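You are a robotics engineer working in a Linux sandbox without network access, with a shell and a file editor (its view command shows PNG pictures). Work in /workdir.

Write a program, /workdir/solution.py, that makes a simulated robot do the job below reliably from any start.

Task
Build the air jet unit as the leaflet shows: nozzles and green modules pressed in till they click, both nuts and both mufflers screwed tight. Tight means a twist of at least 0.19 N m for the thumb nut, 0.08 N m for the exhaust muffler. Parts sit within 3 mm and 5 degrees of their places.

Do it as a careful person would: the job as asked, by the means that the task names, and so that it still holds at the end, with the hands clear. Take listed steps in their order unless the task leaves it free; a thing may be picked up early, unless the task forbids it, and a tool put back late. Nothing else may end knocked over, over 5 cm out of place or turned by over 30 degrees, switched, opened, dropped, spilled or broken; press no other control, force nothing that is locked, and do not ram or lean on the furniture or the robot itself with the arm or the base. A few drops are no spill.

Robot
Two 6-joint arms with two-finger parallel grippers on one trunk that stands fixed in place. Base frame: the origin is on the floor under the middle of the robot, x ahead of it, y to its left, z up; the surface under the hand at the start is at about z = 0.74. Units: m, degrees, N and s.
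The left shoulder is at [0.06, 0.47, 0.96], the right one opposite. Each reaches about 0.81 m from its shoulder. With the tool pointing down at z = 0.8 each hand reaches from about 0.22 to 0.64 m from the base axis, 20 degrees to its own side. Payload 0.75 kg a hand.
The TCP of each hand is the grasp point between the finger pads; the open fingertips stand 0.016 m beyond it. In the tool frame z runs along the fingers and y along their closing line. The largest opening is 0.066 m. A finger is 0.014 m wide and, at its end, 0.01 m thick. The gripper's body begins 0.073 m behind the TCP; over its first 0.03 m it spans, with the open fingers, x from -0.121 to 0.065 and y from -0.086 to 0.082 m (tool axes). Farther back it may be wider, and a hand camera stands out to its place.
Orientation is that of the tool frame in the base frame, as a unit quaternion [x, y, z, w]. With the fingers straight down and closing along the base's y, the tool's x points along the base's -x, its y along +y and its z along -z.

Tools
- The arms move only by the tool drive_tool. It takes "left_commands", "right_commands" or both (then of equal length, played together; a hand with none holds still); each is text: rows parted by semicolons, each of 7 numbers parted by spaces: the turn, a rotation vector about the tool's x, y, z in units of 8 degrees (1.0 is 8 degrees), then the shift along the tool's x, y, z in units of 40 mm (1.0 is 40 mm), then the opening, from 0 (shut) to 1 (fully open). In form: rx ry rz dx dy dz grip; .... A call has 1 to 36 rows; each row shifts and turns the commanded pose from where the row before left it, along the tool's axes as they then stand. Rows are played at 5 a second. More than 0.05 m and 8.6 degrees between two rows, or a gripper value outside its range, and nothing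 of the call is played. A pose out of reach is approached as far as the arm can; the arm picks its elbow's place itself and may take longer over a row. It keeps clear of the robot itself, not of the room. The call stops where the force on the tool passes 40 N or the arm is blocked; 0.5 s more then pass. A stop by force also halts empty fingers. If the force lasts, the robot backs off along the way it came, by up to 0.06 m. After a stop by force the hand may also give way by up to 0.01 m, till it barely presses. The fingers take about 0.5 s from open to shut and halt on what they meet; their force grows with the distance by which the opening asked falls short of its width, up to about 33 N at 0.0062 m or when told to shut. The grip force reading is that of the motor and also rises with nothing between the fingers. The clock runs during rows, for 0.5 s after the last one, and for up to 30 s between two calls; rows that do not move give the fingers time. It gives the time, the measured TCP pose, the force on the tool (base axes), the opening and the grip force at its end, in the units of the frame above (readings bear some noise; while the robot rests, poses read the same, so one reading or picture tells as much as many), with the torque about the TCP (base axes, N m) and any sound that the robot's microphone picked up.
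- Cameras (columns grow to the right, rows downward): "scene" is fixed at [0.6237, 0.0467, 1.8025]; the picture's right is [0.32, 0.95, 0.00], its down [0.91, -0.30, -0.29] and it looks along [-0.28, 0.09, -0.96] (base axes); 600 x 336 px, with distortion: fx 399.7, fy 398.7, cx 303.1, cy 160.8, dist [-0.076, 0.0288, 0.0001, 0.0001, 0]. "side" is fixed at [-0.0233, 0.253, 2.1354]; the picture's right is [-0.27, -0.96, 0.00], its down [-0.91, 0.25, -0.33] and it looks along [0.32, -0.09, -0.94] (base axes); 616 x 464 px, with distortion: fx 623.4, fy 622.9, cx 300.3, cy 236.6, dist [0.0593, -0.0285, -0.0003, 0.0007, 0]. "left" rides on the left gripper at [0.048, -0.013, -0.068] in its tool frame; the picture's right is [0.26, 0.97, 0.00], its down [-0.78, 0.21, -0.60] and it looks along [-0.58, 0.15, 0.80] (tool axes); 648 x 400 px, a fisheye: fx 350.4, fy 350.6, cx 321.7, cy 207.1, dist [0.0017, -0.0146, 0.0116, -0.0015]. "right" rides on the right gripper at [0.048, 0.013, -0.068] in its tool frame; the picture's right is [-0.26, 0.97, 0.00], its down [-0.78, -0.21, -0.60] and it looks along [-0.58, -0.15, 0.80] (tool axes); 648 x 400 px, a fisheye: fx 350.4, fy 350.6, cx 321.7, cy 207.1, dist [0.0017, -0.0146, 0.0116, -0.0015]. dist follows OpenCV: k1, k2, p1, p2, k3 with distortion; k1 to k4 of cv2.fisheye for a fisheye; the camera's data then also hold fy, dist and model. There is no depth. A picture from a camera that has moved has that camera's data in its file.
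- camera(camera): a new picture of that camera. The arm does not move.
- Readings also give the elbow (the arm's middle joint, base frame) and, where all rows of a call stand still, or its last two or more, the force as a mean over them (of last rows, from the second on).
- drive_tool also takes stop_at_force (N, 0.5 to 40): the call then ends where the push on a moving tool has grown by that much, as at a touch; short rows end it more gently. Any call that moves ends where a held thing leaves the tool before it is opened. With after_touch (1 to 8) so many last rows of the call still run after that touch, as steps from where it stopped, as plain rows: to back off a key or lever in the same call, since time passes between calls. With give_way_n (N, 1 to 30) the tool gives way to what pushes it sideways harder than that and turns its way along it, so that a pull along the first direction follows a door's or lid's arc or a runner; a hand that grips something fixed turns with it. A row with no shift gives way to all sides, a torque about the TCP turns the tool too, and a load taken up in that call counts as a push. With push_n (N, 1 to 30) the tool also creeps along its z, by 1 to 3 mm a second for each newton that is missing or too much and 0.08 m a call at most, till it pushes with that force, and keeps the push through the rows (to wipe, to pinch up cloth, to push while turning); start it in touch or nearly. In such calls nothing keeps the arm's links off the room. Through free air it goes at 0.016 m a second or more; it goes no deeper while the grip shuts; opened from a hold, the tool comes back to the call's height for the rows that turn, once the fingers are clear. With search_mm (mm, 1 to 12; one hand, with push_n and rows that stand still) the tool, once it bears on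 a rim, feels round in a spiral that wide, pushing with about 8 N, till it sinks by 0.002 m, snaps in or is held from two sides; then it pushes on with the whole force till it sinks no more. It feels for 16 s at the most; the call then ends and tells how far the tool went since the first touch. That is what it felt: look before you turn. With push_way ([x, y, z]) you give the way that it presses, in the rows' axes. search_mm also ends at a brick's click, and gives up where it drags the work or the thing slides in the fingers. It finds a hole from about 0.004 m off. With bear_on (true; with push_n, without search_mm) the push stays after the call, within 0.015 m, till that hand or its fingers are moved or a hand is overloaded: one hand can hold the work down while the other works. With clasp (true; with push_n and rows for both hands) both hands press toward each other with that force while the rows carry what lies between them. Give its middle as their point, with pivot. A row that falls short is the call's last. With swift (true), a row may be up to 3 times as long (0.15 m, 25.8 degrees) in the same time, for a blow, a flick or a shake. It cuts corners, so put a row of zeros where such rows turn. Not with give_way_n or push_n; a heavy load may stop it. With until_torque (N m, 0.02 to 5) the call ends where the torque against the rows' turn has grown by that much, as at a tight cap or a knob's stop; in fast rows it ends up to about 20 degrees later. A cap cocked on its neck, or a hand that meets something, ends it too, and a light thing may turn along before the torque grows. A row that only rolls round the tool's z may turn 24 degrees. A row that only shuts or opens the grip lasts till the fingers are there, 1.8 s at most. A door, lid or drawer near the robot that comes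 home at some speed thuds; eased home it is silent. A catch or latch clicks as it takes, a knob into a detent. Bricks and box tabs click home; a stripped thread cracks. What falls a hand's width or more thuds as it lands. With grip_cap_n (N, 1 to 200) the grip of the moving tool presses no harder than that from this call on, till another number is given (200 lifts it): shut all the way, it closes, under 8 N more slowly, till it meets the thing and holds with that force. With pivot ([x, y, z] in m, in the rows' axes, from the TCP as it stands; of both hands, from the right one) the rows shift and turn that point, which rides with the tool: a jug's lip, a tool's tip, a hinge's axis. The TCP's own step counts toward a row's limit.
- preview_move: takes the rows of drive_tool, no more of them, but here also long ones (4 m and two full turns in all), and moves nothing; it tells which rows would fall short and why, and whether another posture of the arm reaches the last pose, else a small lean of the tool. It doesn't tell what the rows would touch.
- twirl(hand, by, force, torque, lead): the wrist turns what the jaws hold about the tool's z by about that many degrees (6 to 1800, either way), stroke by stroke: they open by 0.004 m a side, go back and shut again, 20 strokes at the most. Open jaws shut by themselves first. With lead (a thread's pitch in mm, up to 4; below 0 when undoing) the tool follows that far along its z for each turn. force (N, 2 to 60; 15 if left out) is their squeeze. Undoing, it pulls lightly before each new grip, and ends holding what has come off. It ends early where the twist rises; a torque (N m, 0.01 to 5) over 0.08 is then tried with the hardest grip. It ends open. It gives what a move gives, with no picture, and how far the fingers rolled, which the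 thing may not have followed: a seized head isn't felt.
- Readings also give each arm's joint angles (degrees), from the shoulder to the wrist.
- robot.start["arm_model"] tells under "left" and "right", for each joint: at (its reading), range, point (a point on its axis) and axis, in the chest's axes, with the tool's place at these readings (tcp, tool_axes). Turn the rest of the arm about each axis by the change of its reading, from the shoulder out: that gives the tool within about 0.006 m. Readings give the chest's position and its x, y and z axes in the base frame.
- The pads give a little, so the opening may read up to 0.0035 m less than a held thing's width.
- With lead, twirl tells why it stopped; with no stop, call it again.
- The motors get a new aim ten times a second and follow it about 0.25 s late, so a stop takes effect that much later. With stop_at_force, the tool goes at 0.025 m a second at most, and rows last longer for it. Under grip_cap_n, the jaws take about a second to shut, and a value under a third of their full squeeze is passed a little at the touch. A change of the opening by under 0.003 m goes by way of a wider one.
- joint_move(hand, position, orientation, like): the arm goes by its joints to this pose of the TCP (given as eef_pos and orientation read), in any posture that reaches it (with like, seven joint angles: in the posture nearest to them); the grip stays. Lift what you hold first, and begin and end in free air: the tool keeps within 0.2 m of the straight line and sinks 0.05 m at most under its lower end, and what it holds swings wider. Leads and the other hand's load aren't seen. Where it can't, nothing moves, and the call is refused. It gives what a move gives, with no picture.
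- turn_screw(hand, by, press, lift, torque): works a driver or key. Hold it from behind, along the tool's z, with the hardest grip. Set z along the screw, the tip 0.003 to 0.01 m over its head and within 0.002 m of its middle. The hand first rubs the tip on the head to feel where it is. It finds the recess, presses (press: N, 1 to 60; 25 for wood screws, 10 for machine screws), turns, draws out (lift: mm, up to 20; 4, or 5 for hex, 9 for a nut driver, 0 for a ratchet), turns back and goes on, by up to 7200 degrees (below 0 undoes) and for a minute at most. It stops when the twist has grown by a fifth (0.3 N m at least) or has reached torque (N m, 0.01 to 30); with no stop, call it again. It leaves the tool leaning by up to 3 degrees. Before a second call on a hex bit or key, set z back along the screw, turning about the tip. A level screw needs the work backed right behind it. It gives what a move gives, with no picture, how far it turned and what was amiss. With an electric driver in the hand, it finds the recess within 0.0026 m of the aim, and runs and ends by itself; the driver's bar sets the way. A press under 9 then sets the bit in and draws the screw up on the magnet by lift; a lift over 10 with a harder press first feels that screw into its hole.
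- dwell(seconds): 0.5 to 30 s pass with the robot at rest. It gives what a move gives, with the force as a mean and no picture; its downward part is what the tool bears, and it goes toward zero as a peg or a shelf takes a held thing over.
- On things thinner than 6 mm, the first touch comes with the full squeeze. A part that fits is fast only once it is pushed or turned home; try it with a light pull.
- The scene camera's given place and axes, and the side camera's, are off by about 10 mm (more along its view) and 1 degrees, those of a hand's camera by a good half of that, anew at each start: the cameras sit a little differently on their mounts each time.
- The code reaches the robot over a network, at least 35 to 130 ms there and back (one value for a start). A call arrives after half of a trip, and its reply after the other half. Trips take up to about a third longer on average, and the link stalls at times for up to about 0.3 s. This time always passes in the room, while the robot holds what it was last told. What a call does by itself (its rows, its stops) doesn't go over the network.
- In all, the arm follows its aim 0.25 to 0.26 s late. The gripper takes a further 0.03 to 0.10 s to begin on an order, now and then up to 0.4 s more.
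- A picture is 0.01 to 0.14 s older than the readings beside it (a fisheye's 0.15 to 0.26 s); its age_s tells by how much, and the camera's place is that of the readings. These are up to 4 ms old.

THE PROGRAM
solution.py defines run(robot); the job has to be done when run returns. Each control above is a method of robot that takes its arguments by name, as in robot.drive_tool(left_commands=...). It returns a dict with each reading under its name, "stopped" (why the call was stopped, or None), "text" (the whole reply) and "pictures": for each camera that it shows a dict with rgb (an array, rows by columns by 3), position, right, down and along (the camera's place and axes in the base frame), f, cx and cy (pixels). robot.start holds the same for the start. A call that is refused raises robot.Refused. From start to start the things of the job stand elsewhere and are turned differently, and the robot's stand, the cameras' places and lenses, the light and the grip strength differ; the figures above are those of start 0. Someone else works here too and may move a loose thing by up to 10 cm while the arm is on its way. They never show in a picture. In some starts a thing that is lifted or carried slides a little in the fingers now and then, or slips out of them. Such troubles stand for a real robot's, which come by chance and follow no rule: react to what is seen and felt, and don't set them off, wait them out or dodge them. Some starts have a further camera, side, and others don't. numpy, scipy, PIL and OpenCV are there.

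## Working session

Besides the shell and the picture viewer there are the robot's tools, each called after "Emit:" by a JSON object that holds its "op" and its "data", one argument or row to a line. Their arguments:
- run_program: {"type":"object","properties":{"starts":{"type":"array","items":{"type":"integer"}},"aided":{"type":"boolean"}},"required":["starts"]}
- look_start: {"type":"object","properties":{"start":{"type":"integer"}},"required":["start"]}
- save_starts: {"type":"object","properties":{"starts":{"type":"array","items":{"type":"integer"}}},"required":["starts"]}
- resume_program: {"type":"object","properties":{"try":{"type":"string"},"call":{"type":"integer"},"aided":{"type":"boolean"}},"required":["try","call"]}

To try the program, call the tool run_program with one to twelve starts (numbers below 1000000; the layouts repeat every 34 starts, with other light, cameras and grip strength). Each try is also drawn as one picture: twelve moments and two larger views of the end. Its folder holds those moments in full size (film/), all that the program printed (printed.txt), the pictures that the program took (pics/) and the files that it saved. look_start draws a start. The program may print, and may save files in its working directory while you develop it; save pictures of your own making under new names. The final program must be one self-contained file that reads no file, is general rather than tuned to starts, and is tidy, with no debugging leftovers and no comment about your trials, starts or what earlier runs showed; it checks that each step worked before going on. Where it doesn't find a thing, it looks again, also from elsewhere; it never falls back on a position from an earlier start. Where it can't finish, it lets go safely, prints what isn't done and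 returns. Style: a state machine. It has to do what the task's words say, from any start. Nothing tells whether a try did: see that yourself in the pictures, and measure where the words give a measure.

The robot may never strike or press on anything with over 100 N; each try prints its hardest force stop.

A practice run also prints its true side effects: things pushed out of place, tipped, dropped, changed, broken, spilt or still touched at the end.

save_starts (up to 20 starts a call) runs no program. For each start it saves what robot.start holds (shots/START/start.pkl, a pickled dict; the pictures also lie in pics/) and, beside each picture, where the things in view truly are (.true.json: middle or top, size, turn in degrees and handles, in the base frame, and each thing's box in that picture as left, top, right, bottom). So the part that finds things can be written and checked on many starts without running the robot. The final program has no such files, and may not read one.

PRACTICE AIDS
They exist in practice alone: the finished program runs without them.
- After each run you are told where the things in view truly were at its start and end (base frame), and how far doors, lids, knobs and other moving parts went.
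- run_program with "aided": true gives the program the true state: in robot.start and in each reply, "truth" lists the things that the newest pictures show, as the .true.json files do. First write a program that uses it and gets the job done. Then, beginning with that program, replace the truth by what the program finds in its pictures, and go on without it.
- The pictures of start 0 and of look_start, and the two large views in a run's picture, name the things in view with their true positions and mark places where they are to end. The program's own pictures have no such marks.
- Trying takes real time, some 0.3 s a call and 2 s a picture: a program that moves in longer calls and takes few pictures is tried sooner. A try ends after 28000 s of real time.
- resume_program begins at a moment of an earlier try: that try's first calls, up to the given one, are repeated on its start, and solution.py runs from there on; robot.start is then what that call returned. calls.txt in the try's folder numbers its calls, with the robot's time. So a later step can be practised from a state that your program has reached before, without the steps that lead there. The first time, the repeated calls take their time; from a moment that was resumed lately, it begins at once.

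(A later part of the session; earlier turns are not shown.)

```bash
cd /workdir && cat src/j_plan.py src/k_bench.py
```

```text
from i_find import *


# --------------------------------------------------------------- planning

TILTS = (0, 6, 12, 18, 24, 30, 36, 42)
PICK_PLAY, DROP_PLAY = 14, 6
MARGINS = ((0, np.inf), (2, 8.0), (4, 1.0), (8, 0.3), (14, 0.1))
HOP = 1.0

Grasp = namedtuple("Grasp", "at across price")


def grasp_at(kind, hold, tilt):
    """The tool's pose in a part's frame, leaning about the closing line so as to reach farther."""
    x, y, yaw, across, price = hold
    lowest = 8 * math.cos(tilt) + 7 * abs(math.sin(tilt))
    at = spot(x, y, kind.tips + lowest, yaw) @ pose(turn=TOOL_DOWN @ about(1, -tilt)) @ spot(0, 0, -8)
    return Grasp(at, across, price)


def grasps_of(kind):
    return [grasp_at(kind, hold, tilt * DEG) for hold in kind.holds for tilt in TILTS]


def twins_of(kind):
    """The turns after which a part fits as before."""
    return np.array([spot(0, 0, 0, yaw) for yaw in range(0, 360, kind.turns or 15)])


def tilt_of(tool):
    return math.pi - lean_of(tool)


def lattice(x, y, z, step):
    x, y = (np.linspace(*ends, math.ceil((ends[1] - ends[0]) / step) + 1) for ends in (x, y))
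    return np.stack(np.meshgrid(x, y, [z]), -1).reshape(-1, 3)


BODY_FACE = np.vstack([lattice((-45, 45), (-86, 86), -70, 18), lattice((-121, -60), (-40, 40), -70, 18),
                       lattice((55, 68), (-30, 30), -62, 15)]) * MM
BODY_RIM = np.array([(x, side * y, z) for x, y in ((-121, 40), (-45, 86), (45, 86), (68, 30))
                     for side in (-1, 1) for z in (-73, -103)]) * MM


def hand_points(opening):
    """Points on the fingers' skin and on the gripper's underside, for an opening in mm."""
    points = []
    for back in (0, 8, 16, 24, 34, 46, 60):
        half, thick = max(7, 5 + 0.29 * back), max(10, 2 + 0.45 * back)
        ring = lattice((-half, half), (opening / 2, opening / 2 + thick), TIP_Z - back, 14)
        points += [ring, ring * [1, -1, 1]]
    return np.vstack([np.vstack(points) * MM, BODY_FACE])


def spread_out(poses, points):
    """Each of the points in each of the poses."""
    poses = poses.astype(np.float32)
    return (poses[:, :3, :3] @ points.T.astype(np.float32) + poses[:, :3, 3:]).transpose(0, 2, 1)


class Room:
    """What stands in the hands' way: the known things as a map of heights, and the edge of the bare bench."""

    def __init__(self, bodies, airspace):
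        self.airspace = airspace.ravel()
        top = np.full(BENCH_SHAPE, TABLE, np.float32)
        for corners in sorted((apply(at, s.corners) for solids, at in bodies for s in solids), key=lambda c: c[:, 2].max()):
            cv2.fillConvexPoly(top, convex_patch(corners), float(corners[:, 2].max() + MM), shift=4)
        self.tops = [(cv2.dilate(top, disc(margin * MM)).ravel(), price) for margin, price in MARGINS]
        self.ceiling = top.max()

    def crowding(self, poses, points):
        """The price of bringing these points so near the known things, for each pose."""
        spread = spread_out(poses, points)
        which, low = np.nonzero(spread[..., 2] < self.ceiling)
        spread = spread[which, low]
        cells, price = cell_of(spread), np.zeros(len(poses))
        for top, dearness in self.tops:
            price[np.unique(which[top[cells] > spread[:, 2]])] += dearness
        return price

    def overhang(self, poses, points=BODY_RIM):
        """How far the gripper stands out beyond the bare bench; the leaflet behind it leans away."""
        rim = spread_out(poses, points)
        rim[..., 0] -= 0.25 * (rim[..., 2] - TABLE)
        return -self.airspace[cell_of(rim)].min(1)

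    def price(self, arm, poses, opening):
        """How awkward each of these tool poses is for an arm; inf where it can't be taken."""
        span = span_of(arm.shoulder, poses)
        price = np.full(len(poses), np.inf)
        near = np.flatnonzero(span < 0.597)
        q = np.abs(inverse(arm.shoulder, poses[near]) - arm.offsets()) / DEG
        able = (q[:, 2] < 84) & (q[:, 3] < 70) & (q[:, 4] > 14) & (q[:, 4] < 120) & (q[:, 5] < np.minimum(166, 172 - q[:, 3]))
        near, q = near[able], q[able]
        rim = spread_out(poses[near], BODY_RIM)
        price[near] = (0.5 * ramp(span[near], 0.58, 0.597) ** 2 + 0.1 * (q[:, 5] / 180) ** 2 + 0.3 * ramp(q[:, 4], 30, 14)
                       + self.crowding(poses[near], hand_points(opening))
                       + (np.maximum(self.overhang(poses[near]) + 0.02, 0) / 0.03) ** 2
                       + 3 * ramp(rim[..., 0].min(1), 0.22, 0.17))
        return price


class Route:
    """The cheapest way for a part into its seat: directly, or set down and taken anew on the way."""

    def __init__(self, arms, room, kind, seat, stands):
        self.arms, self.room, self.kind, self.seat = arms, room, kind, seat
        self.grasps, self.twins = grasps_of(kind), twins_of(kind)
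        yaws = np.array([spot(0, 0, 0, yaw) for yaw in range(0, kind.turns or 1, 15)])
        stands = (stands[:, None] @ yaws).reshape(-1, 4, 4)
        self.stands = stands[room.crowding(stands, self.footprint()) < 0.35]
        self.direct = {arm: np.array([self.seating(arm, grasp).min() for grasp in self.grasps]) for arm in arms}
        self.onward, self.from_stand = self.direct, None

    def footprint(self):
        corners = np.vstack([solid.corners for solid in self.kind.solids]) / MM
        return lattice(*zip(corners.min(0)[:2] - 2, corners.max(0)[:2] + 2), 2.5, 8) * MM

    def prices(self, arm, places, grasp, play):
        """The price of a grasp on a part at each of these places, for each of its twins."""
        poses = (places[:, None] @ (self.twins @ grasp.at)).reshape(-1, 4, 4)
        price = self.room.price(arm, poses, min(grasp.across + play, FULL_OPENING / MM)).reshape(len(places), -1)
        return price + grasp.price + 0.25 * (tilt_of(grasp.at) / (30 * DEG)) ** 2

    def seating(self, arm, grasp):
        """Seating wants an upright hand, and rather the one that knows the manifold."""
        return (self.prices(arm, (self.seat @ spot(0, 0, self.kind.entry))[None], grasp, DROP_PLAY)[0] + 2 * grasp.price
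                + (tilt_of(grasp.at) / (18 * DEG)) ** 2 + (0.7 if arm is not self.arms[0] else 0))

    def allow_stands(self):
        """Works out what it costs to go on from each stand, and so with each grasp."""
        at_stand = {arm: np.array([self.prices(arm, self.stands, grasp, PICK_PLAY).min(1) for grasp in self.grasps])
                    for arm in self.arms}
        for _ in range(2):
            self.from_stand = HOP + np.min([(at_stand[arm] + self.onward[arm][:, None]).min(0) for arm in self.arms], axis=0)
            self.onward = {arm: np.minimum(self.direct[arm], (at_stand[arm] + self.from_stand).min(1)) for arm in self.arms}

    def pick(self, place):
        """The best way to take the part from a place: price, arm, grasp, and the twin turn that it is taken by."""
        taking = {arm: np.array([self.prices(arm, place[None], grasp, PICK_PLAY)[0] for grasp in self.grasps])
                  for arm in self.arms}

        def best():
            totals = [(taking[arm] + self.onward[arm][:, None], arm) for arm in self.arms]
            total, arm = min(totals, key=lambda pair: pair[0].min())
            k, twin = np.unravel_index(total.argmin(), total.shape)
            return total.min(), arm, self.grasps[k], self.twins[twin]

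        if best()[0] > HOP and self.from_stand is None and len(self.stands):
            self.allow_stands()
        return best()

    def drop(self, arm, grasp):
        """Where to bring the part with the grasp that it is held by: price, place, and whether that is its seat."""
        price = self.seating(arm, grasp)
        choice = (price.min(), self.seat @ self.twins[price.argmin()], True)
        if choice[0] > HOP and len(self.stands):
            if self.from_stand is None:
                self.allow_stands()
            price = self.prices(arm, self.stands, grasp, DROP_PLAY) + self.from_stand[:, None]
            k, twin = np.unravel_index(price.argmin(), price.shape)
            if price.min() < choice[0]:
                choice = (price.min(), self.stands[k] @ self.twins[twin], False)
        return choice


Strokes = namedtuple("Strokes", "arm grasp first last")


def arcs(arm, room, seat, grasp):
    """The stretches of clockwise turn about a seat, in degrees, through which an arm can keep a grasp."""
    turns = np.arange(0, 720, 5)
    poses = np.array([seat @ spot(0, 0, 0, -turn) @ grasp.at for turn in turns])
    able = np.r_[False, room.price(arm, poses, grasp.across + 10) < 6, False]
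    ends = np.flatnonzero(np.diff(able)).reshape(-1, 2)
    return [(turns[first], turns[last - 1]) for first, last in ends]


def plan_strokes(arms, room, kind, seat):
    """The way of working a threaded part with the longest strokes; an upright hand need only roll."""
    plans = [((last - first) * (0.9 if arm is not arms[0] else 1) / (1 + (tilt > 0) + tilt / 20), Strokes(arm, grasp, first, last))
             for tilt, grasp in zip(TILTS, grasps_of(kind)) for arm in arms for first, last in arcs(arm, room, seat, grasp)
             if last - first >= 30]
    if not plans:
        raise Setback("no hand can turn the " + kind.name)
    return max(plans, key=lambda plan: plan[0])[1]
from j_plan import *


# ------------------------------------------------- moving about and looking

TRANSIT = TABLE + 0.125
SWEEP = [np.array([x, y, TABLE]) for x in (0.36, 0.6) for y in (-0.25, 0.0, 0.25, 0.5)]
# Views that tell an arm's errors: the tool's height (m), roll and pitch (degrees), and the opening (mm).
CALIBRATION = ((0.19, 0, 0, 66), (0.14, 60, 0, 46), (0.14, -60, 0, 26), (0.16, 0, -20, 10), (0.13, 120, 0, 66))


def raised(T, by):
    return shifted(T, UP * by * MM)


class Bench:
    """The things on the table, and the ways of moving among them and of finding them."""

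    def __init__(self, robot):
        self.robot, self.belief = robot, Belief()
        self.arms = [Arm(robot, self.belief, name) for name in SIDES]
        self.parked, self.things, self.avoided = set(), [], []
        self.known = np.zeros((0, 3))
        self.overview, self.overview_fresh, self.overview_error = None, False, np.eye(4)
        self.table = np.ones(BENCH_SHAPE, np.uint8)
        self.airspace = np.ones(BENCH_SHAPE)

    def bodies(self, but=None):
        """All that is known to stand on the table, but for one thing or one part."""
        return [body for thing in self.things if thing is not but for body in thing.bodies(but=but)]

    def room(self, but=None):
        return Room(self.bodies(but) + self.avoided, self.airspace)

    def nearest_arm(self, point):
        return min(self.arms, key=lambda arm: norm((point - arm.shoulder)[:2]))

    def way(self, arm, target):
        """Poses that lead over everything on the table to a target, and keep the hand from what stands around it."""
        start, room = arm.tool(), Room([], self.airspace)
        if norm((target - start)[:2, 3]) < 0.012 and norm(spin_vector(inv(start) @ target)) < 6 * DEG:
            return [target]
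        high = [within_reach(arm.shoulder, shifted(T, UP * max(TRANSIT - T[2, 3], 0))) for T in (start, target)]
        points = np.vstack([BODY_RIM, corners_of([Body(arm.load.kind.solids, arm.load.at)])]) if arm.load else BODY_RIM
        out = room.overhang(np.array([glide(arm.shoulder, *high, k / 12) for k in range(13)]), points)
        detour = []
        if out.max() > max(out[0], out[-1], -0.015) + 0.005:
            inward = [np.array([0.36, 0.2 * arm.side, T[2, 3]]) - T[:3, 3] for T in high]
            detour = [shifted(T, unit(way) * min(norm(way), 0.14)) for T, way in zip(high, inward)]
            log("   detour", out)  # DEV
        return [high[0], high[0], *detour, high[1], high[1], target]

    def park(self, arm):
        """Folds an arm away over the robot's own stand."""
        if arm not in self.parked:
            facing = about(2, -75 * DEG * arm.side)
            arm.move(*self.way(arm, pose(arm.shoulder + facing @ [0.19, 0, 0.02], facing @ TOOL_DOWN)))
            self.parked.add(arm)

    def travel(self, arm, target, roughly=False):
        """Brings a hand to rest at a pose, or roughly as near as it reaches; the other arm makes room first."""
        for other in self.arms:
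            if other is not arm:
                self.park(other)
        self.parked.discard(arm)
        if not arm.go(*self.way(arm, target), rest=2):
            if arm.reply["stopped"] or not roughly:
                raise Setback("the %s hand was stopped on its way" % arm.name)
            arm.drive([STILL] * 2)

    def view(self, arm, point, height, roll=0, pitch=0):
        """Takes a picture of a point, from as near above it as the hand can safely get."""
        out = point - arm.shoulder
        turn = about(2, math.atan2(out[1], out[0]) + roll * DEG) @ TOOL_DOWN @ about(1, pitch * DEG)
        ideal = pose(point * [1, 1, 0] + turn[:, 0] * [0.035, 0.035, 0] + UP * (TABLE + height), turn)
        shifts = lattice((-0.3, 0.3), (-0.3, 0.3), 0, 0.02)
        poses = np.array([shifted(ideal, shift) for shift in shifts])
        price = Room([], self.airspace).price(arm, poses, 66) + (np.linalg.norm(shifts, axis=1) / 0.06) ** 2
        self.travel(arm, poses[price.argmin()], roughly=True)
        return arm.shoot()

    def look_down(self):
        """Takes the overhead picture, with both arms out of its way."""
        for arm in self.arms:
            self.park(arm)
        self.arms[0].drive([STILL])
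        self.overview, self.overview_fresh = Picture(self.robot.camera(camera="scene")["pictures"]["scene"]), True
        self.chart()

    def overview_camera(self):
        return self.overview_error @ self.overview.given

    def register_overview(self):
        """Corrects the overhead camera's pose by the things that the hands have placed."""
        pivot = pose(corners_of(self.bodies()).mean(0))
        fit = match(self.overview, self.overview.given, self.bodies(), (), pivot, spread_of((18, 18, 12), (0.5, 0.5, 1)))
        log("   overview", fit.score, fit.count, fit.step[:3] / MM, fit.step[3:] / DEG)  # DEV
        if good(fit, 0.4):
            self.overview_error = inv(pivot @ nudge(fit.step) @ inv(pivot))
        self.known = corners_of(self.bodies())
        self.chart()

    def chart(self):
        self.table = bare_table(TopView(self.overview, self.overview_camera(), TABLE), self.known)
        self.airspace = airspace_over(self.table)

    def stands(self):
        """Places on the bare table where a part might be set down."""
        inner = cv2.erode(self.table, disc(0.016))[::10, ::10] > 0
        return [pose(point) for point in bench_points(TABLE)[::10, ::10][inner] if point[0] < 0.62]

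    def taken(self, at):
        """Whether a known thing stands at that place."""
        point = at[:3, 3] + UP * 7 * MM
        return any(solid.distance(apply(inv(T), point[None]))[0] < 4 * MM for solids, T in self.bodies() for solid in solids)

    def on_table(self, at):
        return cv2.dilate(self.table, disc(0.05)).ravel()[cell_of(at[:3, 3])] > 0

    def confirm(self, thing, guess):
        """Looks closely at where a thing may be; if it is there or near, it is known from then on."""
        arm = self.nearest_arm(guess[:3, 3])
        if not arm.load:
            arm.set_opening(66)
        picture = self.view(arm, guess[:3, 3], 0.15 if thing.single else 0.2)
        near = [at for at in sightings(picture, arm.camera(), arm.shades(), thing, 0.35) if norm((at - guess)[:3, 3]) < 0.16]
        fits = []
        for at in [at for at in [guess, *near] if not self.taken(at)][:5]:
            thing.put(at, 8, 6)
            fits.append((at, fit_thing(arm, picture, thing, self.bodies())[2]))
        for at, _ in sorted((pair for pair in fits if good(pair[1])), key=lambda pair: -merit(pair[1])):
            thing.put(at, 8, 6)
            if observe(arm, picture, thing, self.bodies()) and not self.taken(thing.at()):
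                self.things.append(thing)
                self.known = np.vstack([self.known, corners_of(thing.bodies())])
                self.chart()
                log("found", thing.kind.name, thing.at()[:2, 3] / MM, yaw_of(thing.at()) / DEG)  # DEV
                return True
        return False

    def views(self):
        """Pictures to search in, each with its camera and what shades it: from overhead, then from the hands."""
        if self.overview_fresh:
            yield self.overview, self.overview_camera(), ()
        self.look_down()
        yield self.overview, self.overview_camera(), ()
        for point in SWEEP:
            arm = self.nearest_arm(point)
            yield self.view(arm, point, 0.22), arm.camera(), arm.shades()

    def find(self, thing, last=None):
        """Searches for a thing, first around where it last was, till a hand's camera has seen it closely."""
        if thing in self.things:
            self.things.remove(thing)
        if last is not None and self.confirm(thing, last):
            return True
        for view in self.views():
            guesses = [at for at in sightings(*view, thing) if self.on_table(at) and not self.taken(at)]
            if any(self.confirm(thing, guess) for guess in guesses[:3]):
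                return True
        return False

    def calibrate(self):
        """Works out each arm's joint errors and its camera's place, from pictures of the known things."""
        shots = []
        for arm in self.arms:
            near, far = sorted(self.things, key=lambda thing: norm((thing.at()[:3, 3] - arm.shoulder)[:2]))
            for thing, (height, roll, pitch, opening) in [*((near, view) for view in CALIBRATION), (far, CALIBRATION[0])]:
                arm.set_opening(opening)
                shots.append((arm, thing, self.view(arm, thing.at()[:3, 3], height, roll, pitch), arm.joints, arm.width))
            arm.mount, score = find_mount(nominal_mount(arm.side), [(shot[2], shot[4]) for shot in shots if shot[0] is arm])
            log("mount", arm.name, score, step_of(inv(nominal_mount(arm.side)) @ arm.mount) / np.repeat([MM, DEG], 3))  # DEV
        now = [(arm, arm.joints, arm.width) for arm in self.arms]
        for _ in range(2):
            for arm in self.arms:
                self.belief.doubt(arm.errors, JOINT_ERROR)
            for thing in self.things:
                thing.put(thing.at(), 20, 3)
            missed = 0
            for arm, thing, picture, arm.joints, arm.width in shots:
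                self.belief.fade(arm.wander, WANDER, 0)
                missed += not observe(arm, picture, thing, self.bodies(but=thing))
            log("offsets", *[arm.offsets() / DEG for arm in self.arms], *[t.at()[:2, 3] / MM for t in self.things])  # DEV
        for arm, arm.joints, arm.width in now:
            self.belief.fade(arm.wander, WANDER, 0)
        return missed <= 1

    def look(self, arm, thing):
        """A picture from where the hand is, to learn from a thing in it; None if that is no longer there."""
        picture = arm.shoot()
        for shift, turn, least in ((0.3, 0.1, 0.5), (6, 3, 0.55)):
            thing.loosen(shift, turn * (3 if thing.single else 1))
            if observe(arm, picture, thing, self.bodies(but=thing), least):
                return picture
        return None
```

```bash
cd /workdir && cat src/b_vision.py
```

```text
from a_geom import *


# --------------------------------------------------------------- pictures

PAINTS = {name: np.array(rgb) for name, rgb in dict(
    grey=(0.60, 0.60, 0.60), dark=(0.20, 0.20, 0.20), white=(0.68, 0.68, 0.68),
    brass=(0.55, 0.42, 0.15), orange=(0.58, 0.28, 0.14), red=(0.66, 0.24, 0.22),
    green=(0.20, 0.50, 0.28), blue=(0.20, 0.34, 0.60), finger=(0.18, 0.18, 0.18)).items()}


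def contrast(inside, outside):
    """Colour weights under which the step from one paint to the other measures 1."""
    step = PAINTS[inside] - PAINTS.get(outside, PAINTS[inside])
    hue = step - step.mean()
    if norm(step) < 0.2:
        return np.zeros(3)
    weights = hue + step.mean() * (0.1 if norm(hue) > 0.1 else 1.0)
    return weights / (weights @ step)


CONTRAST = np.array([[contrast(a, b) for b in [*PAINTS, None]] for a in PAINTS])
BRIGHTNESS = np.array([rgb.mean() for rgb in PAINTS.values()])
PAINT_INDEX = {name: k for k, name in enumerate([*PAINTS, None])}


class Picture:
    """One picture, balanced so that the table is a neutral grey, with its lens."""

    def __init__(self, shot):
        rgb = shot["rgb"].astype(np.float32)
        few = rgb[::4, ::4].reshape(-1, 3)
        level = few.mean(1)
        plain = (np.ptp(few, axis=1) < 0.3 * level) & (level > 0.55 * np.percentile(level, 90)) & (level < 240)
        grey = np.median(few[plain] if plain.sum() > 50 else few, axis=0)
        self.rgb = rgb * (0.6 / np.maximum(grey, 20)).astype(np.float32)
        self.size = np.array(rgb.shape[1::-1])
        self.marks = []  # DEV
        self.focal = np.array([shot["f"], shot.get("fy", shot["f"])])
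        self.centre = np.array([shot["cx"], shot["cy"]])
        self.fisheye = shot.get("model") == "fisheye"
        dist = np.r_[np.ravel(shot.get("dist", [])), np.zeros(5)]
        self.bend = dist[:4] if self.fisheye else np.r_[dist[:2], dist[4], 0]
        self.given = pose(shot["position"], np.c_[shot["right"], shot["down"], shot["along"]])
        self.given[:3, :3] = Rotation.from_matrix(self.given[:3, :3]).as_matrix()

    def stretch(self, r):
        s = np.minimum(r * r, 2.0)
        return 1 + s * (self.bend[0] + s * (self.bend[1] + s * (self.bend[2] + s * self.bend[3])))

    def project(self, points):
        """Pixels of points given in the camera's frame."""
        off = np.hypot(points[..., 0], points[..., 1]) + 1e-12
        r = np.arctan2(off, points[..., 2]) if self.fisheye else off / np.maximum(points[..., 2], 1e-3)
        return points[..., :2] * (r * self.stretch(r) / off)[..., None] * self.focal + self.centre

    def rays(self, pixels):
        """Unit rays, in the camera's frame, through pixels."""
        q = (np.asarray(pixels, float) - self.centre) / self.focal
        seen = np.linalg.norm(q, axis=-1) + 1e-12
        r = seen
        for _ in range(4):
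            r = seen / self.stretch(r)
        angle = r if self.fisheye else np.arctan(r)
        return np.concatenate([q * (np.sin(angle) / seen)[..., None], np.cos(angle)[..., None]], -1)

    def inside(self, pixels, margin=3):
        return ((pixels >= margin) & (pixels <= self.size - 1 - margin)).all(-1)

    def sample(self, pixels):
        """Colours at an array of pixels with two leading dimensions."""
        return cv2.remap(self.rgb, pixels.astype(np.float32), None, cv2.INTER_LINEAR, borderMode=cv2.BORDER_REPLICATE)

    def slopes(self, blur):
        """Colour gradients at that blur, scaled so that a clean step of 1 measures about 1."""
        soft = cv2.GaussianBlur(self.rgb, (0, 0), blur)
        gain = 2.5 * math.hypot(blur, 1.2) / 8
        return np.dstack([cv2.Sobel(soft, -1, 1, 0), cv2.Sobel(soft, -1, 0, 1)]) * gain


Body = namedtuple("Body", "solids at")
Fit = namedtuple("Fit", "step spread score count")


def first_hits(bodies, eye, rays):
    """For each ray the depth and the paint of what it meets first, the table by default."""
    depth = np.full(len(rays), np.inf)
    paint = np.full(len(rays), PAINT_INDEX["grey"])
    for solids, at in bodies:
        local_eye, local_rays = apply(inv(at), eye), rays @ at[:3, :3]
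        for solid in solids:
            d = solid.hit(local_eye, local_rays)
            nearer = d < depth
            depth[nearer], paint[nearer] = d[nearer], PAINT_INDEX[solid.paint]
    return depth, paint


class Outline:
    """The colour edges that some bodies should show in a picture, once moved by a step about a pivot."""

    def __init__(self, picture, camera, bodies, others, pivot, step, gap=3.0):
        self.picture, self.pivot = picture, inv(camera) @ pivot
        move = pivot @ nudge(step) @ inv(pivot)
        bodies = [Body(solids, move @ at) for solids, at in bodies]
        eye = camera[:3, 3]
        found = [(np.zeros((0, 3)),) * 3 + (np.zeros(0, int),)]
        for solids, at in bodies:
            local_eye = apply(inv(at), eye)
            for solid in solids:
                if solid.traced:
                    p, way, out = solid.outline(local_eye)
                    found.append((apply(at, p), way @ at[:3, :3].T, out @ at[:3, :3].T,
                                  np.full(len(p), PAINT_INDEX[solid.paint])))
        points, ways, outs, paints = (np.concatenate(part) for part in zip(*found))
        pixels, ahead, outside = (picture.project(apply(inv(camera), points + d * 1e-4)) for d in (0, ways, outs))
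        normals = unit(ahead - pixels)[:, ::-1] * [1, -1]
        normals *= np.sign(((outside - pixels) * normals).sum(1))[:, None]
        keep = np.flatnonzero(picture.inside(pixels, 4))
        cell = (np.floor(pixels[keep] / gap) @ [1, 1000] * 10 + paints[keep]) * 2 + (normals[keep] @ [0.6, 0.8] > 0)
        keep = keep[np.unique(cell, return_index=True)[1]]
        points, pixels, normals, paints = points[keep], pixels[keep], normals[keep], paints[keep]
        probes = np.vstack([pixels - normals * 1.2, pixels + normals * 0.5, pixels + normals * 2.5])
        depth, paint = first_hits([*bodies, *others], eye, picture.rays(probes) @ camera[:3, :3].T)
        depth, paint = depth.reshape(3, -1), paint.reshape(3, -1)
        far = np.linalg.norm(points - eye, axis=1)
        weights = CONTRAST[paints, paint[1]]
        keep = ((paint[0] == paints) & (paint[1] == paint[2]) & (depth.min(0) > far - 12 * MM)
                & (depth[1] > far - 1.5 * MM) & weights.any(1))
        self.points = apply(inv(move @ pivot), points[keep])
        self.normals, self.weights = normals[keep], weights[keep]
        self.brightness = (BRIGHTNESS[paints[keep]] + BRIGHTNESS[paint[1, keep]]) / 2

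    def pixels(self, step):
        return self.picture.project(apply(self.pivot @ nudge(step), self.points))

    def linear(self, step):
        """The pixels after a step, and their derivatives by that step."""
        at = [self.pixels(step + d) for d in np.vstack([np.zeros(6), np.eye(6) * 1e-5])]
        return at[0], np.stack([(a - at[0]) * 1e5 for a in at[1:]], -1)

    def scan(self, step, spread):
        """The best step on a grid of those shifts along x and y and turns about z that the spread allows."""
        some = slice(None, None, max(1, len(self.points) // 160))
        probe = (self.normals[some, :, None] * self.weights[some, None, :]).reshape(-1, 6).astype(np.float32)
        slope = np.abs(self.linear(step)[1][some])
        sigma = np.sqrt(np.diag(spread))
        reach, turn = 2.5 * sigma[:2].max(), 2.5 * sigma[5]
        per_metre = np.median(slope[:, :, :2].max((1, 2)))
        per_radian = np.percentile(slope[:, :, 5].max(1), 80)
        if max(reach * per_metre, turn * per_radian) < 6:
            return step
        blur = max(1.5, reach * per_metre / 16)
        slopes = self.picture.slopes(blur)
        shifts = np.linspace(-reach, reach, 2 * math.ceil(reach * per_metre / blur / 1.3) + 1)
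        turns = np.linspace(-turn, turn, 2 * min(10, int(turn * per_radian / blur / 2 + 0.5)) + 1)
        grid = np.stack(np.meshgrid(shifts, shifts, [0.0]), -1).reshape(-1, 3)
        best = (-np.inf, step)
        for yaw in turns - turns.mean():
            turned = step + [0, 0, 0, 0, 0, yaw]
            pixels = self.picture.project(apply(self.pivot, apply(nudge(turned), self.points[some]) + grid[:, None]))
            u, v = np.moveaxis(np.clip(np.rint(pixels), 0, self.picture.size - 1).astype(int), -1, 0)
            strength = -np.einsum("hnk,nk->hn", slopes[v, u], probe) * self.picture.inside(pixels)
            score = np.clip(strength, -0.2, 0.6).mean(1)
            score -= 0.004 * (((grid / sigma[:3]) ** 2).sum(1) + (yaw / sigma[5]) ** 2)
            k = score.argmax()
            if score[k] > best[0]:
                best = (score[k], turned + np.r_[grid[k], 0, 0, 0])
        return best[1]

    def edges(self, step, reach):
        """Along each normal: how far off the likeliest edge lies, how strong it is, and how a step moves it."""
        pixels, slope = self.linear(step)
        run = np.arange(-reach - 2.0, reach + 2.01, 0.5)
        line = pixels[:, None] + self.normals[:, None] * run[:, None]
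        side = (self.normals[:, ::-1] * [1, -1])[:, None]
        colours = sum(self.picture.sample(line + side * k) for k in (-1, 0, 1)) / 3
        shadow = np.clip(colours.mean((1, 2)) / self.brightness, 0.35, 1.0)
        level = np.einsum("nsk,nk->ns", colours, self.weights / shadow[:, None])
        drop = (level[:, :-6] + level[:, 1:-5] - level[:, 5:-1] - level[:, 6:]) * 0.7
        run = run[3:-3]
        mid = drop[:, 1:-1]
        peaks = np.where((mid >= drop[:, :-2]) & (mid > drop[:, 2:]), mid, 0)
        k = (np.minimum(peaks, 1.0) * np.exp(-0.5 * (run[1:-1] / reach) ** 2)).argmax(1)
        rows = np.arange(len(k))
        before, peak, after = drop[rows, k], drop[rows, k + 1], drop[rows, k + 2]
        fine = np.clip(0.5 * (after - before) / np.maximum(2 * peak - before - after, 1e-6), -1, 1)
        strength = peaks[rows, k] * self.picture.inside(pixels)
        return run[k + 1] + 0.5 * fine, strength, np.einsum("nk,nkj->nj", self.normals, slope)


def match(picture, camera, bodies, others, pivot, spread, start=np.zeros(6), search=True):
    """The step about the pivot that lays the bodies best on the picture; spread is its covariance beforehand."""
    step, prior = np.array(start, float), np.linalg.inv(spread)
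    traced_at = None
    for reach in (0, 8, 5, 3, 2.5) if search else (5, 3, 2.5):
        if traced_at is None or np.abs(outline.pixels(step) - outline.pixels(traced_at)).max() > 6:
            outline, traced_at = Outline(picture, camera, bodies, others, pivot, step), step
        if len(outline.points) < 8:
            return Fit(step, spread, 0.0, 0)
        if not reach:
            step = outline.scan(step, spread)
            continue
        offset, strength, slope = outline.edges(step, reach)
        trust = np.clip((strength - 0.12) / 0.4, 0, 1)
        change = np.zeros(6)
        for scale in (1.0, 0.6, 0.4, 0.3, 0.3):
            weight = trust / (1 + ((offset - slope @ change) / (scale * reach)) ** 2) ** 2 / 2
            known = slope.T @ (slope * weight[:, None]) + prior
            change = np.linalg.solve(known, slope.T @ (weight * offset) - prior @ step)
        step = step + change
    good = (np.abs(offset - slope @ change) < 1.3) & (strength > 0.2)
    picture.marks.append((outline.pixels(step), good))  # DEV
    return Fit(step, np.linalg.inv(known), float(good.mean()), int(good.sum()))


def spread_of(shift, turn):
    """A step's covariance from its likely shifts (mm) and turns (degrees), one or three of each."""
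    return np.diag(np.r_[np.broadcast_to(shift, 3) * MM, np.broadcast_to(turn, 3) * DEG] ** 2)
```

View /workdir/start0/pics/000_side.png

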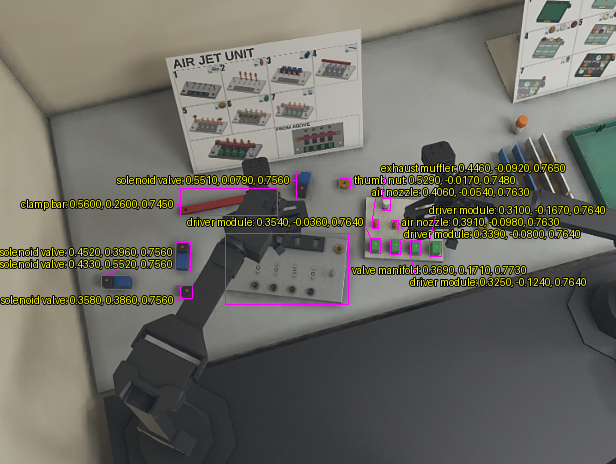

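```bash
cd /workdir && ls runs | tail -20; ls runs/015_start6 | head -20; grep -n "STATE\|SETBACK" runs/015_start6/log.txt | awk '{print $2,$3,$4,$5,$6,$7,$8,$9,$10,$11,$12}' | tr '\n' ';' | cut -c1-7000
```

```text
006_start5
007_start2
008_start2
008_start22
008_start3
008_start31
009_start2
010_start2
011_start2
011_start31
012_start2
012_start31
013_start2
013_start31
014_start5
015_start1
015_start4
015_start6
015_start8
016_start5
bench.pkl
calls.txt
film
film.png
log.txt
o001_p.jpg
o002_p.jpg
o003_p.jpg
o004_p.jpg
o005_p.jpg
o006_p.jpg
o007_p.jpg
o008_p.jpg
o009_p.jpg
o010_p.jpg
o011_p.jpg
o012_p.jpg
o013_p.jpg
o014_p.jpg
o015_p.jpg
survey call 0 t 0 fit nozzle    ;calibrate call 12 t 30.9 fit nozzle    ;take_stock call 38 t 96.9 fit nozzle    ;choose call 54 t 144.0 fit nozzle    ;approach call 54 t 144.0 fit nozzle    ;grip call 56 t 149.9 fit nozzle    ;lift call 59 t 154.3 fit nozzle    ;carry call 61 t 156.6 fit nozzle    ;set_down call 61 t 156.6 fit nozzle    ;choose call 70 t 170.1 fit nozzle    ;approach call 70 t 170.1 fit nozzle    ;grip call 73 t 179.1 fit nozzle    ;lift call 79 t 186.0 fit nozzle    ;carry call 81 t 188.2 fit nozzle    ;align call 81 t 188.2 fit nozzle    ;click call 87 t 196.0 fit nozzle    ;release call 88 t 199.9 fit nozzle    ;choose call 91 t 203.2 fit nozzle    ;approach call 91 t 203.2 fit nozzle    ;grip call 94 t 212.2 fit nozzle    ;lift call 96 t 215.4 fit nozzle    ;carry call 98 t 217.7 fit nozzle    ;set_down call 98 t 217.7 fit nozzle    ;choose call 107 t 230.7 fit nozzle    ;approach call 107 t 230.7 fit nozzle    ;grip call 110 t 239.8 fit nozzle    ;lift call 113 t 243.8 fit nozzle    ;carry call 115 t 246.1 fit nozzle    ;align call 115 t 246.1 fit nozzle    ;click call 123 t 254.5 fit nozzle    ;release call 124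 t 265.8 fit nozzle    ;choose call 127 t 269.1 fit nozzle    ;approach call 127 t 269.1 fit nozzle    ;grip call 130 t 277.8 fit nozzle    ;lift call 134 t 283.2 fit nozzle    ;carry call 136 t 285.5 fit nozzle    ;set_down call 136 t 285.5 fit nozzle    ;choose call 145 t 298.4 fit nozzle    ;approach call 145 t 298.4 fit nozzle    ;grip call 148 t 307.4 fit nozzle    ;lift call 151 t 311.5 fit nozzle    ;carry call 153 t 313.7 fit nozzle    ;align call 153 t 313.7 fit nozzle    ;click call 159 t 321.2 fit nozzle    ;release call 160 t 335.1 fit nozzle    ;choose call 163 t 338.1 fit nozzle    ;approach call 163 t 338.1 fit nozzle    ;grip call 166 t 347.3 fit nozzle    ;lift call 168 t 350.7 fit nozzle    ;carry call 170 t 352.9 fit nozzle    ;set_down call 170 t 352.9 fit nozzle    ;choose call 178 t 365.7 fit nozzle    ;approach call 178 t 365.7 fit nozzle    ;grip call 181 t 374.7 fit nozzle    ;lift call 185 t 379.7 fit nozzle    ;carry call 187 t 381.9 fit nozzle    ;align call 187 t 381.9 fit nozzle    ;click call 193 t 389.3 fit nozzle    ;release call 194 t 401.0 fit nozzle    ;choose call 197 t 404.2 fit valve    ;approach call 197 t 404.2 fit valve    ;grip call 199 t 409.5 fit valve    ;lift call 202 t 413.7 fit valve    ;carry call 204 t 416.0 fit valve    ;align call 204 t 416.0 fit valve    ;sink call 214 t 427.3 fit valve    ;release call 218 t 431.1 fit valve    ;choose call 221 t 434.5 fit valve    ;approach call 221 t 434.5 fit valve    ;grip call 223 t 441.8 fit valve    ;lift call 225 t 445.2 fit valve    ;carry call 227 t 447.4 fit valve    ;align call 227 t 447.4 fit valve    ;sink call 244 t 469.5 fit valve    ;release call 249 t 483.5 fit valve    ;choose call 252 t 488.2 fit valve    ;approach call 252 t 488.2 fit valve    ;grip call 254 t 496.9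 fit valve    ;lift call 257 t 501.1 fit valve    ;carry call 259 t 503.4 fit valve    ;align call 259 t 503.4 fit valve    ;sink call 266 t 514.8 fit valve    ;release call 271 t 522.5 fit valve    ;choose call 274 t 526.0 fit valve    ;approach call 274 t 526.0 fit valve    ;grip call 276 t 535.6 fit valve    ;lift call 280 t 540.9 fit valve    ;carry call 282 t 543.2 fit valve    ;align call 282 t 543.2 fit valve    ;sink call 291 t 567.7 fit valve    ;release call 294 t 570.8 fit valve    ;choose call 297 t 574.8 fit bar    ;approach call 297 t 574.8 fit bar    ;grip call 299 t 581.4 fit bar    ;lift call 302 t 585.6 fit bar    ;carry call 304 t 587.9 fit bar    ;align call 304 t 587.9 fit bar    ;sink call 320 t 603.3 fit bar    ;release call 327 t 611.0 fit bar    ;choose call 330 t 614.5 fit nut    ;approach call 330 t 614.5 fit nut    ;grip call 333 t 624.7 fit nut    ;lift call 341 t 634.0 fit nut    ;carry call 343 t 636.2 fit nut    ;set_down call 343 t 636.2 fit nut    ;choose call 352 t 649.7 fit nut    ;approach call 352 t 649.7 fit nut    ;grip call 355 t 658.9 fit nut    ;lift call 359 t 664.0 fit nut    ;carry call 361 t 666.3 fit nut    ;align call 361 t 666.3 fit nut    ;start_thread call 366 t 672.0 fit nut    ;call 367 start_thread the nut did not find its thread ;recover call 367 t 690.1 fit nut    ;carry call 368 t 691.7 fit nut    ;align call 368 t 691.7 fit nut    ;start_thread call 385 t 705.1 fit nut    ;release call 388 t 714.7 fit nut    ;choose call 391 t 717.9 fit nut    ;approach call 391 t 717.9 fit nut    ;grip call 394 t 730.6 fit nut    ;lift call 397 t 734.8 fit nut    ;carry call 399 t 737.0 fit nut    ;set_down call 399 t 737.0 fit nut    ;choose call 407 t 750.0 fit nut    ;approach call 407 t 750.0 fit nut    ;grip call 410 t 759.2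 fit nut    ;lift call 412 t 762.5 fit nut    ;carry call 414 t 764.8 fit nut    ;align call 414 t 764.8 fit nut    ;start_thread call 419 t 771.5 fit nut    ;call 420 start_thread the nut did not find its thread ;recover call 420 t 789.6 fit nut    ;carry call 421 t 791.2 fit nut    ;align call 421 t 791.2 fit nut    ;start_thread call 432 t 800.0 fit nut    ;release call 435 t 809.9 fit nut    ;choose call 438 t 813.1 run down nut   ;screw call 438 t 813.1 run down nut   ;choose call 483 t 893.4 tighten nut    ;screw call 483 t 893.4 tighten nut    ;choose call 533 t 984.6 tighten nut    ;screw call 533 t 984.6 tighten nut    ;choose call 549 t 1003.3 tighten nut    ;screw call 549 t 1003.3 tighten nut    ;choose call 561 t 1019.9 fit module    ;approach call 561 t 1019.9 fit module    ;grip call 564 t 1033.1 fit module    ;lift call 567 t 1037.4 fit module    ;carry call 569 t 1039.6 fit module    ;set_down call 569 t 1039.6 fit module    ;choose call 577 t 1053.6 fit module    ;approach call 577 t 1053.6 fit module    ;grip call 580 t 1062.6 fit module    ;lift call 587 t 1070.3 fit module    ;carry call 589 t 1072.5 fit module    ;align call 589 t 1072.5 fit module    ;click call 597 t 1082.8 fit module    ;release call 598 t 1089.7 fit module    ;choose call 601 t 1093.0 fit module    ;approach call 601 t 1093.0 fit module    ;grip call 604 t 1103.4 fit module    ;lift call 608 t 1109.2 fit module    ;carry call 610 t 1111.4 fit module    ;set_down call 610 t 1111.4 fit module    ;choose call 618 t 1127.4 fit module    ;approach call 618 t 1127.4 fit module    ;grip call 621 t 1136.7 fit module    ;lift call 627 t 1143.9 fit module    ;carry call 629 t 1146.1 fit module    ;align call 629 t 1146.1 fit module    ;click call 635 t 1154.4 fit module    ;release call 636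 t 1162.2 fit module    ;choose call 639 t 1165.9 fit module    ;approach call 639 t 1165.9 fit module    ;grip call 642 t 1176.2 fit module    ;lift call 646 t 1181.3 fit module    ;carry call 648 t 1183.5 fit module    ;set_down call 648 t 1183.5 fit module    ;choose call 656 t 1197.6 fit module    ;approach call 656 t 1197.6 fit module    ;grip call 659 t 1206.5 fit module    ;lift call 662 t 1210.7 fit module    ;carry call 664 t 1
```

```bash
cd /workdir && cat /tmp/x1.py; cat tools/ed.py tools/jl.py; echo; awk '/STATE start_thread call 366/,/STATE choose call 391/' runs/015_start6/log.txt | grep -v "   J \|pic " | cut -c1-330
```

```text
def run(robot):
    robot = Spy(robot); robot.Refused = robot.r.Refused
    b = Bench(robot); L, R = b.arms
    def prev(arm, T):
        a = arm.read; rows = []
        for k in range(12):
            rows.append(row(step_of(inv(glide(arm.shoulder, a, T, k / 12)) @ glide(arm.shoulder, a, T, (k + 1) / 12)), 1))
        r = robot.preview_move(**{arm.name + "_commands": ";".join(rows)})
        return r["text"][:150].replace("\n", " ")
    def parkpose(arm, az, r, z, roll=0):
        f = about(2, -az * DEG * arm.side); return pose(arm.shoulder + f @ [r, 0, z], f @ about(2, roll * DEG) @ TOOL_DOWN)
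    R.move(parkpose(R, 60, .26, 0), rest=2)
    for az, r, z, roll in ((75, .26, -.02, 0), (82, .26, -.02, 0), (90, .26, -.02, 0), (90, .25, -.05, 0), (90, .25, -.04, 90), (90, .25, -.04, -90), (90, .25, -.04, 150), (100, .25, -.04, 0), (90,.3,-.04,0)):
        T = parkpose(L, az, r, z, roll); print(az, r, z, roll, np.round(inverse(L.shoulder, T)[1] / DEG), prev(L, T))
    def st(tag): print(tag, np.round(L.read[:3, 3] / MM, 1), "tilt", np.round(tilt_of(L.read) / DEG, 1), np.round(L.joints / DEG, 2), L.force, extra(L.reply)[:200])
    f = about(2, -20 * DEG); T = pose((0.30, 0.56, TABLE + 0.022), f @ TOOL_DOWN)
    L.set_opening(0)
    for variant in ("none", "relief", "joint", "search+joint"):
        L.move(raised(T, 60), rest=2); L.move(raised(T, 12), rest=2); st("hover")
        L.drive([STILL] * 3, push_n=7, **(dict(search_mm=3) if "search" in variant else {})); st("push")
        if variant == "relief": L.drive([STILL] * 8, push_n=1); st("relief")
        if "joint" in variant:
            A = forward(L.shoulder, L.joints + lag(L.joints, 0))
            try:
                L.note(robot.joint_move(hand="left", position=[float(v) for v in A[:3, 3]], orientation=[float(v) for v in Rotation.from_matrix(A[:3, :3]).as_quat()], like=L.reply["left_joint angles"])); st("joint"); L.aim = A
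            except robot.Refused as e: print("refused", e)
        L.drive([STILL] * 2); st("still")
        L.unsure = 0; a = L.read; L.go(raised(L.tool(), 40), stride=0.012, rest=3, free=False); print(variant, "moved", np.round((L.read - a)[:3, 3] / MM, 1), "lead", np.round((inverse(L.shoulder, L.aim) - L.joints) / DEG, 2))
        L.forget_aim()
    print("t", robot.t)
import re
def sub(f,a,b,n=1):
    s=open('/workdir/src/'+f).read(); assert s.count(a)>=1,(f,a); 
    if n==1: assert s.count(a)==1,(f,a,s.count(a))
    open('/workdir/src/'+f,'w').write(s.replace(a,b))
import sys,re; sys.path[:0]=['/workdir/src','/workdir/tools']
from c_kin import *
SH=dict(l=np.array([.06,.47,.96]),r=np.array([.06,-.47,.96]))
def parse(run):
    out=[]
    for l in open(f'/workdir/runs/{run}/log.txt'):
        m=re.match(r'\s+J (\d+) (\w) (\d+) \[(.*?)\] \[(.*?)\] (\S+)',l)
        if m:
            q=np.array(m[4].split(),float);d=np.array(m[5].split(),float)
            out.append(('J',int(m[1]),m[2],int(m[3]),q,d,forward(SH[m[2]],q*DEG)[:3,3]/MM,float(m[6])))
        else: out.append(('T',l.rstrip()))
    return out
if __name__=='__main__':
    run,a,b=sys.argv[1],int(sys.argv[2]),int(sys.argv[3]);n=0;last=None
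    np.set_printoptions(suppress=True,linewidth=200,formatter=dict(float=lambda v:'%5.2f'%v))
    for e in parse(run):
        if e[0]=='J':
            n=e[1]
            if a<=n<=b and last: print(n,e[2],e[3],'dq',e[4]-last[4] if abs(e[4]-last[4]).max()<9 else '-','lead',e[5],'dp',np.round(e[6]-last[6],1),e[7])
            last=e
        elif a<=n<=b and not e[1].startswith('   pic'): print(e[1][:150])

STATE start_thread call 366 t 672.0 fit nut
   STOP left [ 1.4 -0.7  9.5] the left tool went since the first touch: [-0.0002, 0.0003, -0.001]
   pressed 7 4.78
SETBACK call 367 start_thread the nut did not find its thread
STATE recover call 367 t 690.1 fit nut
STATE carry call 368 t 691.7 fit nut
   drop 0.1 [342.93  43.94 795.1 ] True
STATE align call 368 t 691.7 fit nut
   obs manifold 0.53 235 [-3.43  2.46 -0.55] [ 0.6   0.08 -1.37]
   load nut 0.87 62 [-1.42  0.02 -0.26] [-0.15 -0.08  0.02] 
   unsettled [0.9  0.14 0.41] [-0.44  0.19  0.23]
   obs manifold 0.85 378 [-2.38  1.36  0.88] [ 0.26 -0.22 -1.08]
   load nut 0.82 59 [-1.35  0.01 -0.36] [-0.15  0.04  0.02] 
   aligned [-3.08  1.15  0.41 -0.25  0.29 -0.54]
   settled 2 [ 0.53  0.07 -1.53] [-0.05 -0.08  0.15]
   obs manifold 0.83 358 [-0.83  0.34  0.23] [ 0.09 -0.17 -0.57]
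   load nut 0.79 61 [-1.48  0.02 -0.19] [-0.15 -0.07  0.03] 
   aligned [-1.29  0.22 -1.22  0.13  0.08 -0.24]
   settled 1 [-0.14  0.47 -1.1 ] [ 0.18 -0.1   0.02]
   obs manifold 0.84 369 [-0.04  0.43 -0.04] [ 0.08 -0.14 -0.3 ]
   load nut 0.8 61 [-1.43  0.01 -0.23] [-0.17 -0.07  0.02] 
   aligned [-0.86  0.29 -1.    0.13 -0.07 -0.19]
STATE start_thread call 385 t 705.1 fit nut
   STOP left [-1.1  1.5 -0.4] the left tool went since the first touch: [-0.0019, 0.002, -0.0062] | stopped in row 3 (left hand): it sank and bears again, or is held from two sides; the commanded pose is now the measured one
   pressed 7 5.3
   obs manifold 0.8 359 [-0.43  0.72  0.1 ] [ 0.11 -0.18 -0.36]
   load nut 0.76 56 [-1.76 -0.01 -0.25] [-0.18  0.71  0.05] 
   sunk [ 0.27 -0.26  5.46 -0.25 -0.88  0.26]
STATE release call 388 t 714.7 fit nut
   obs manifold 0.83 412 [-1.43 -1.61 -0.56] [-0.06 -0.01 -0.73]
   part nut 0.97 89 [ 0.23 -0.07 -0.62] [-0.35 -0.01  0.01]
STATE choose call 391 t 717.9 fit nut
```

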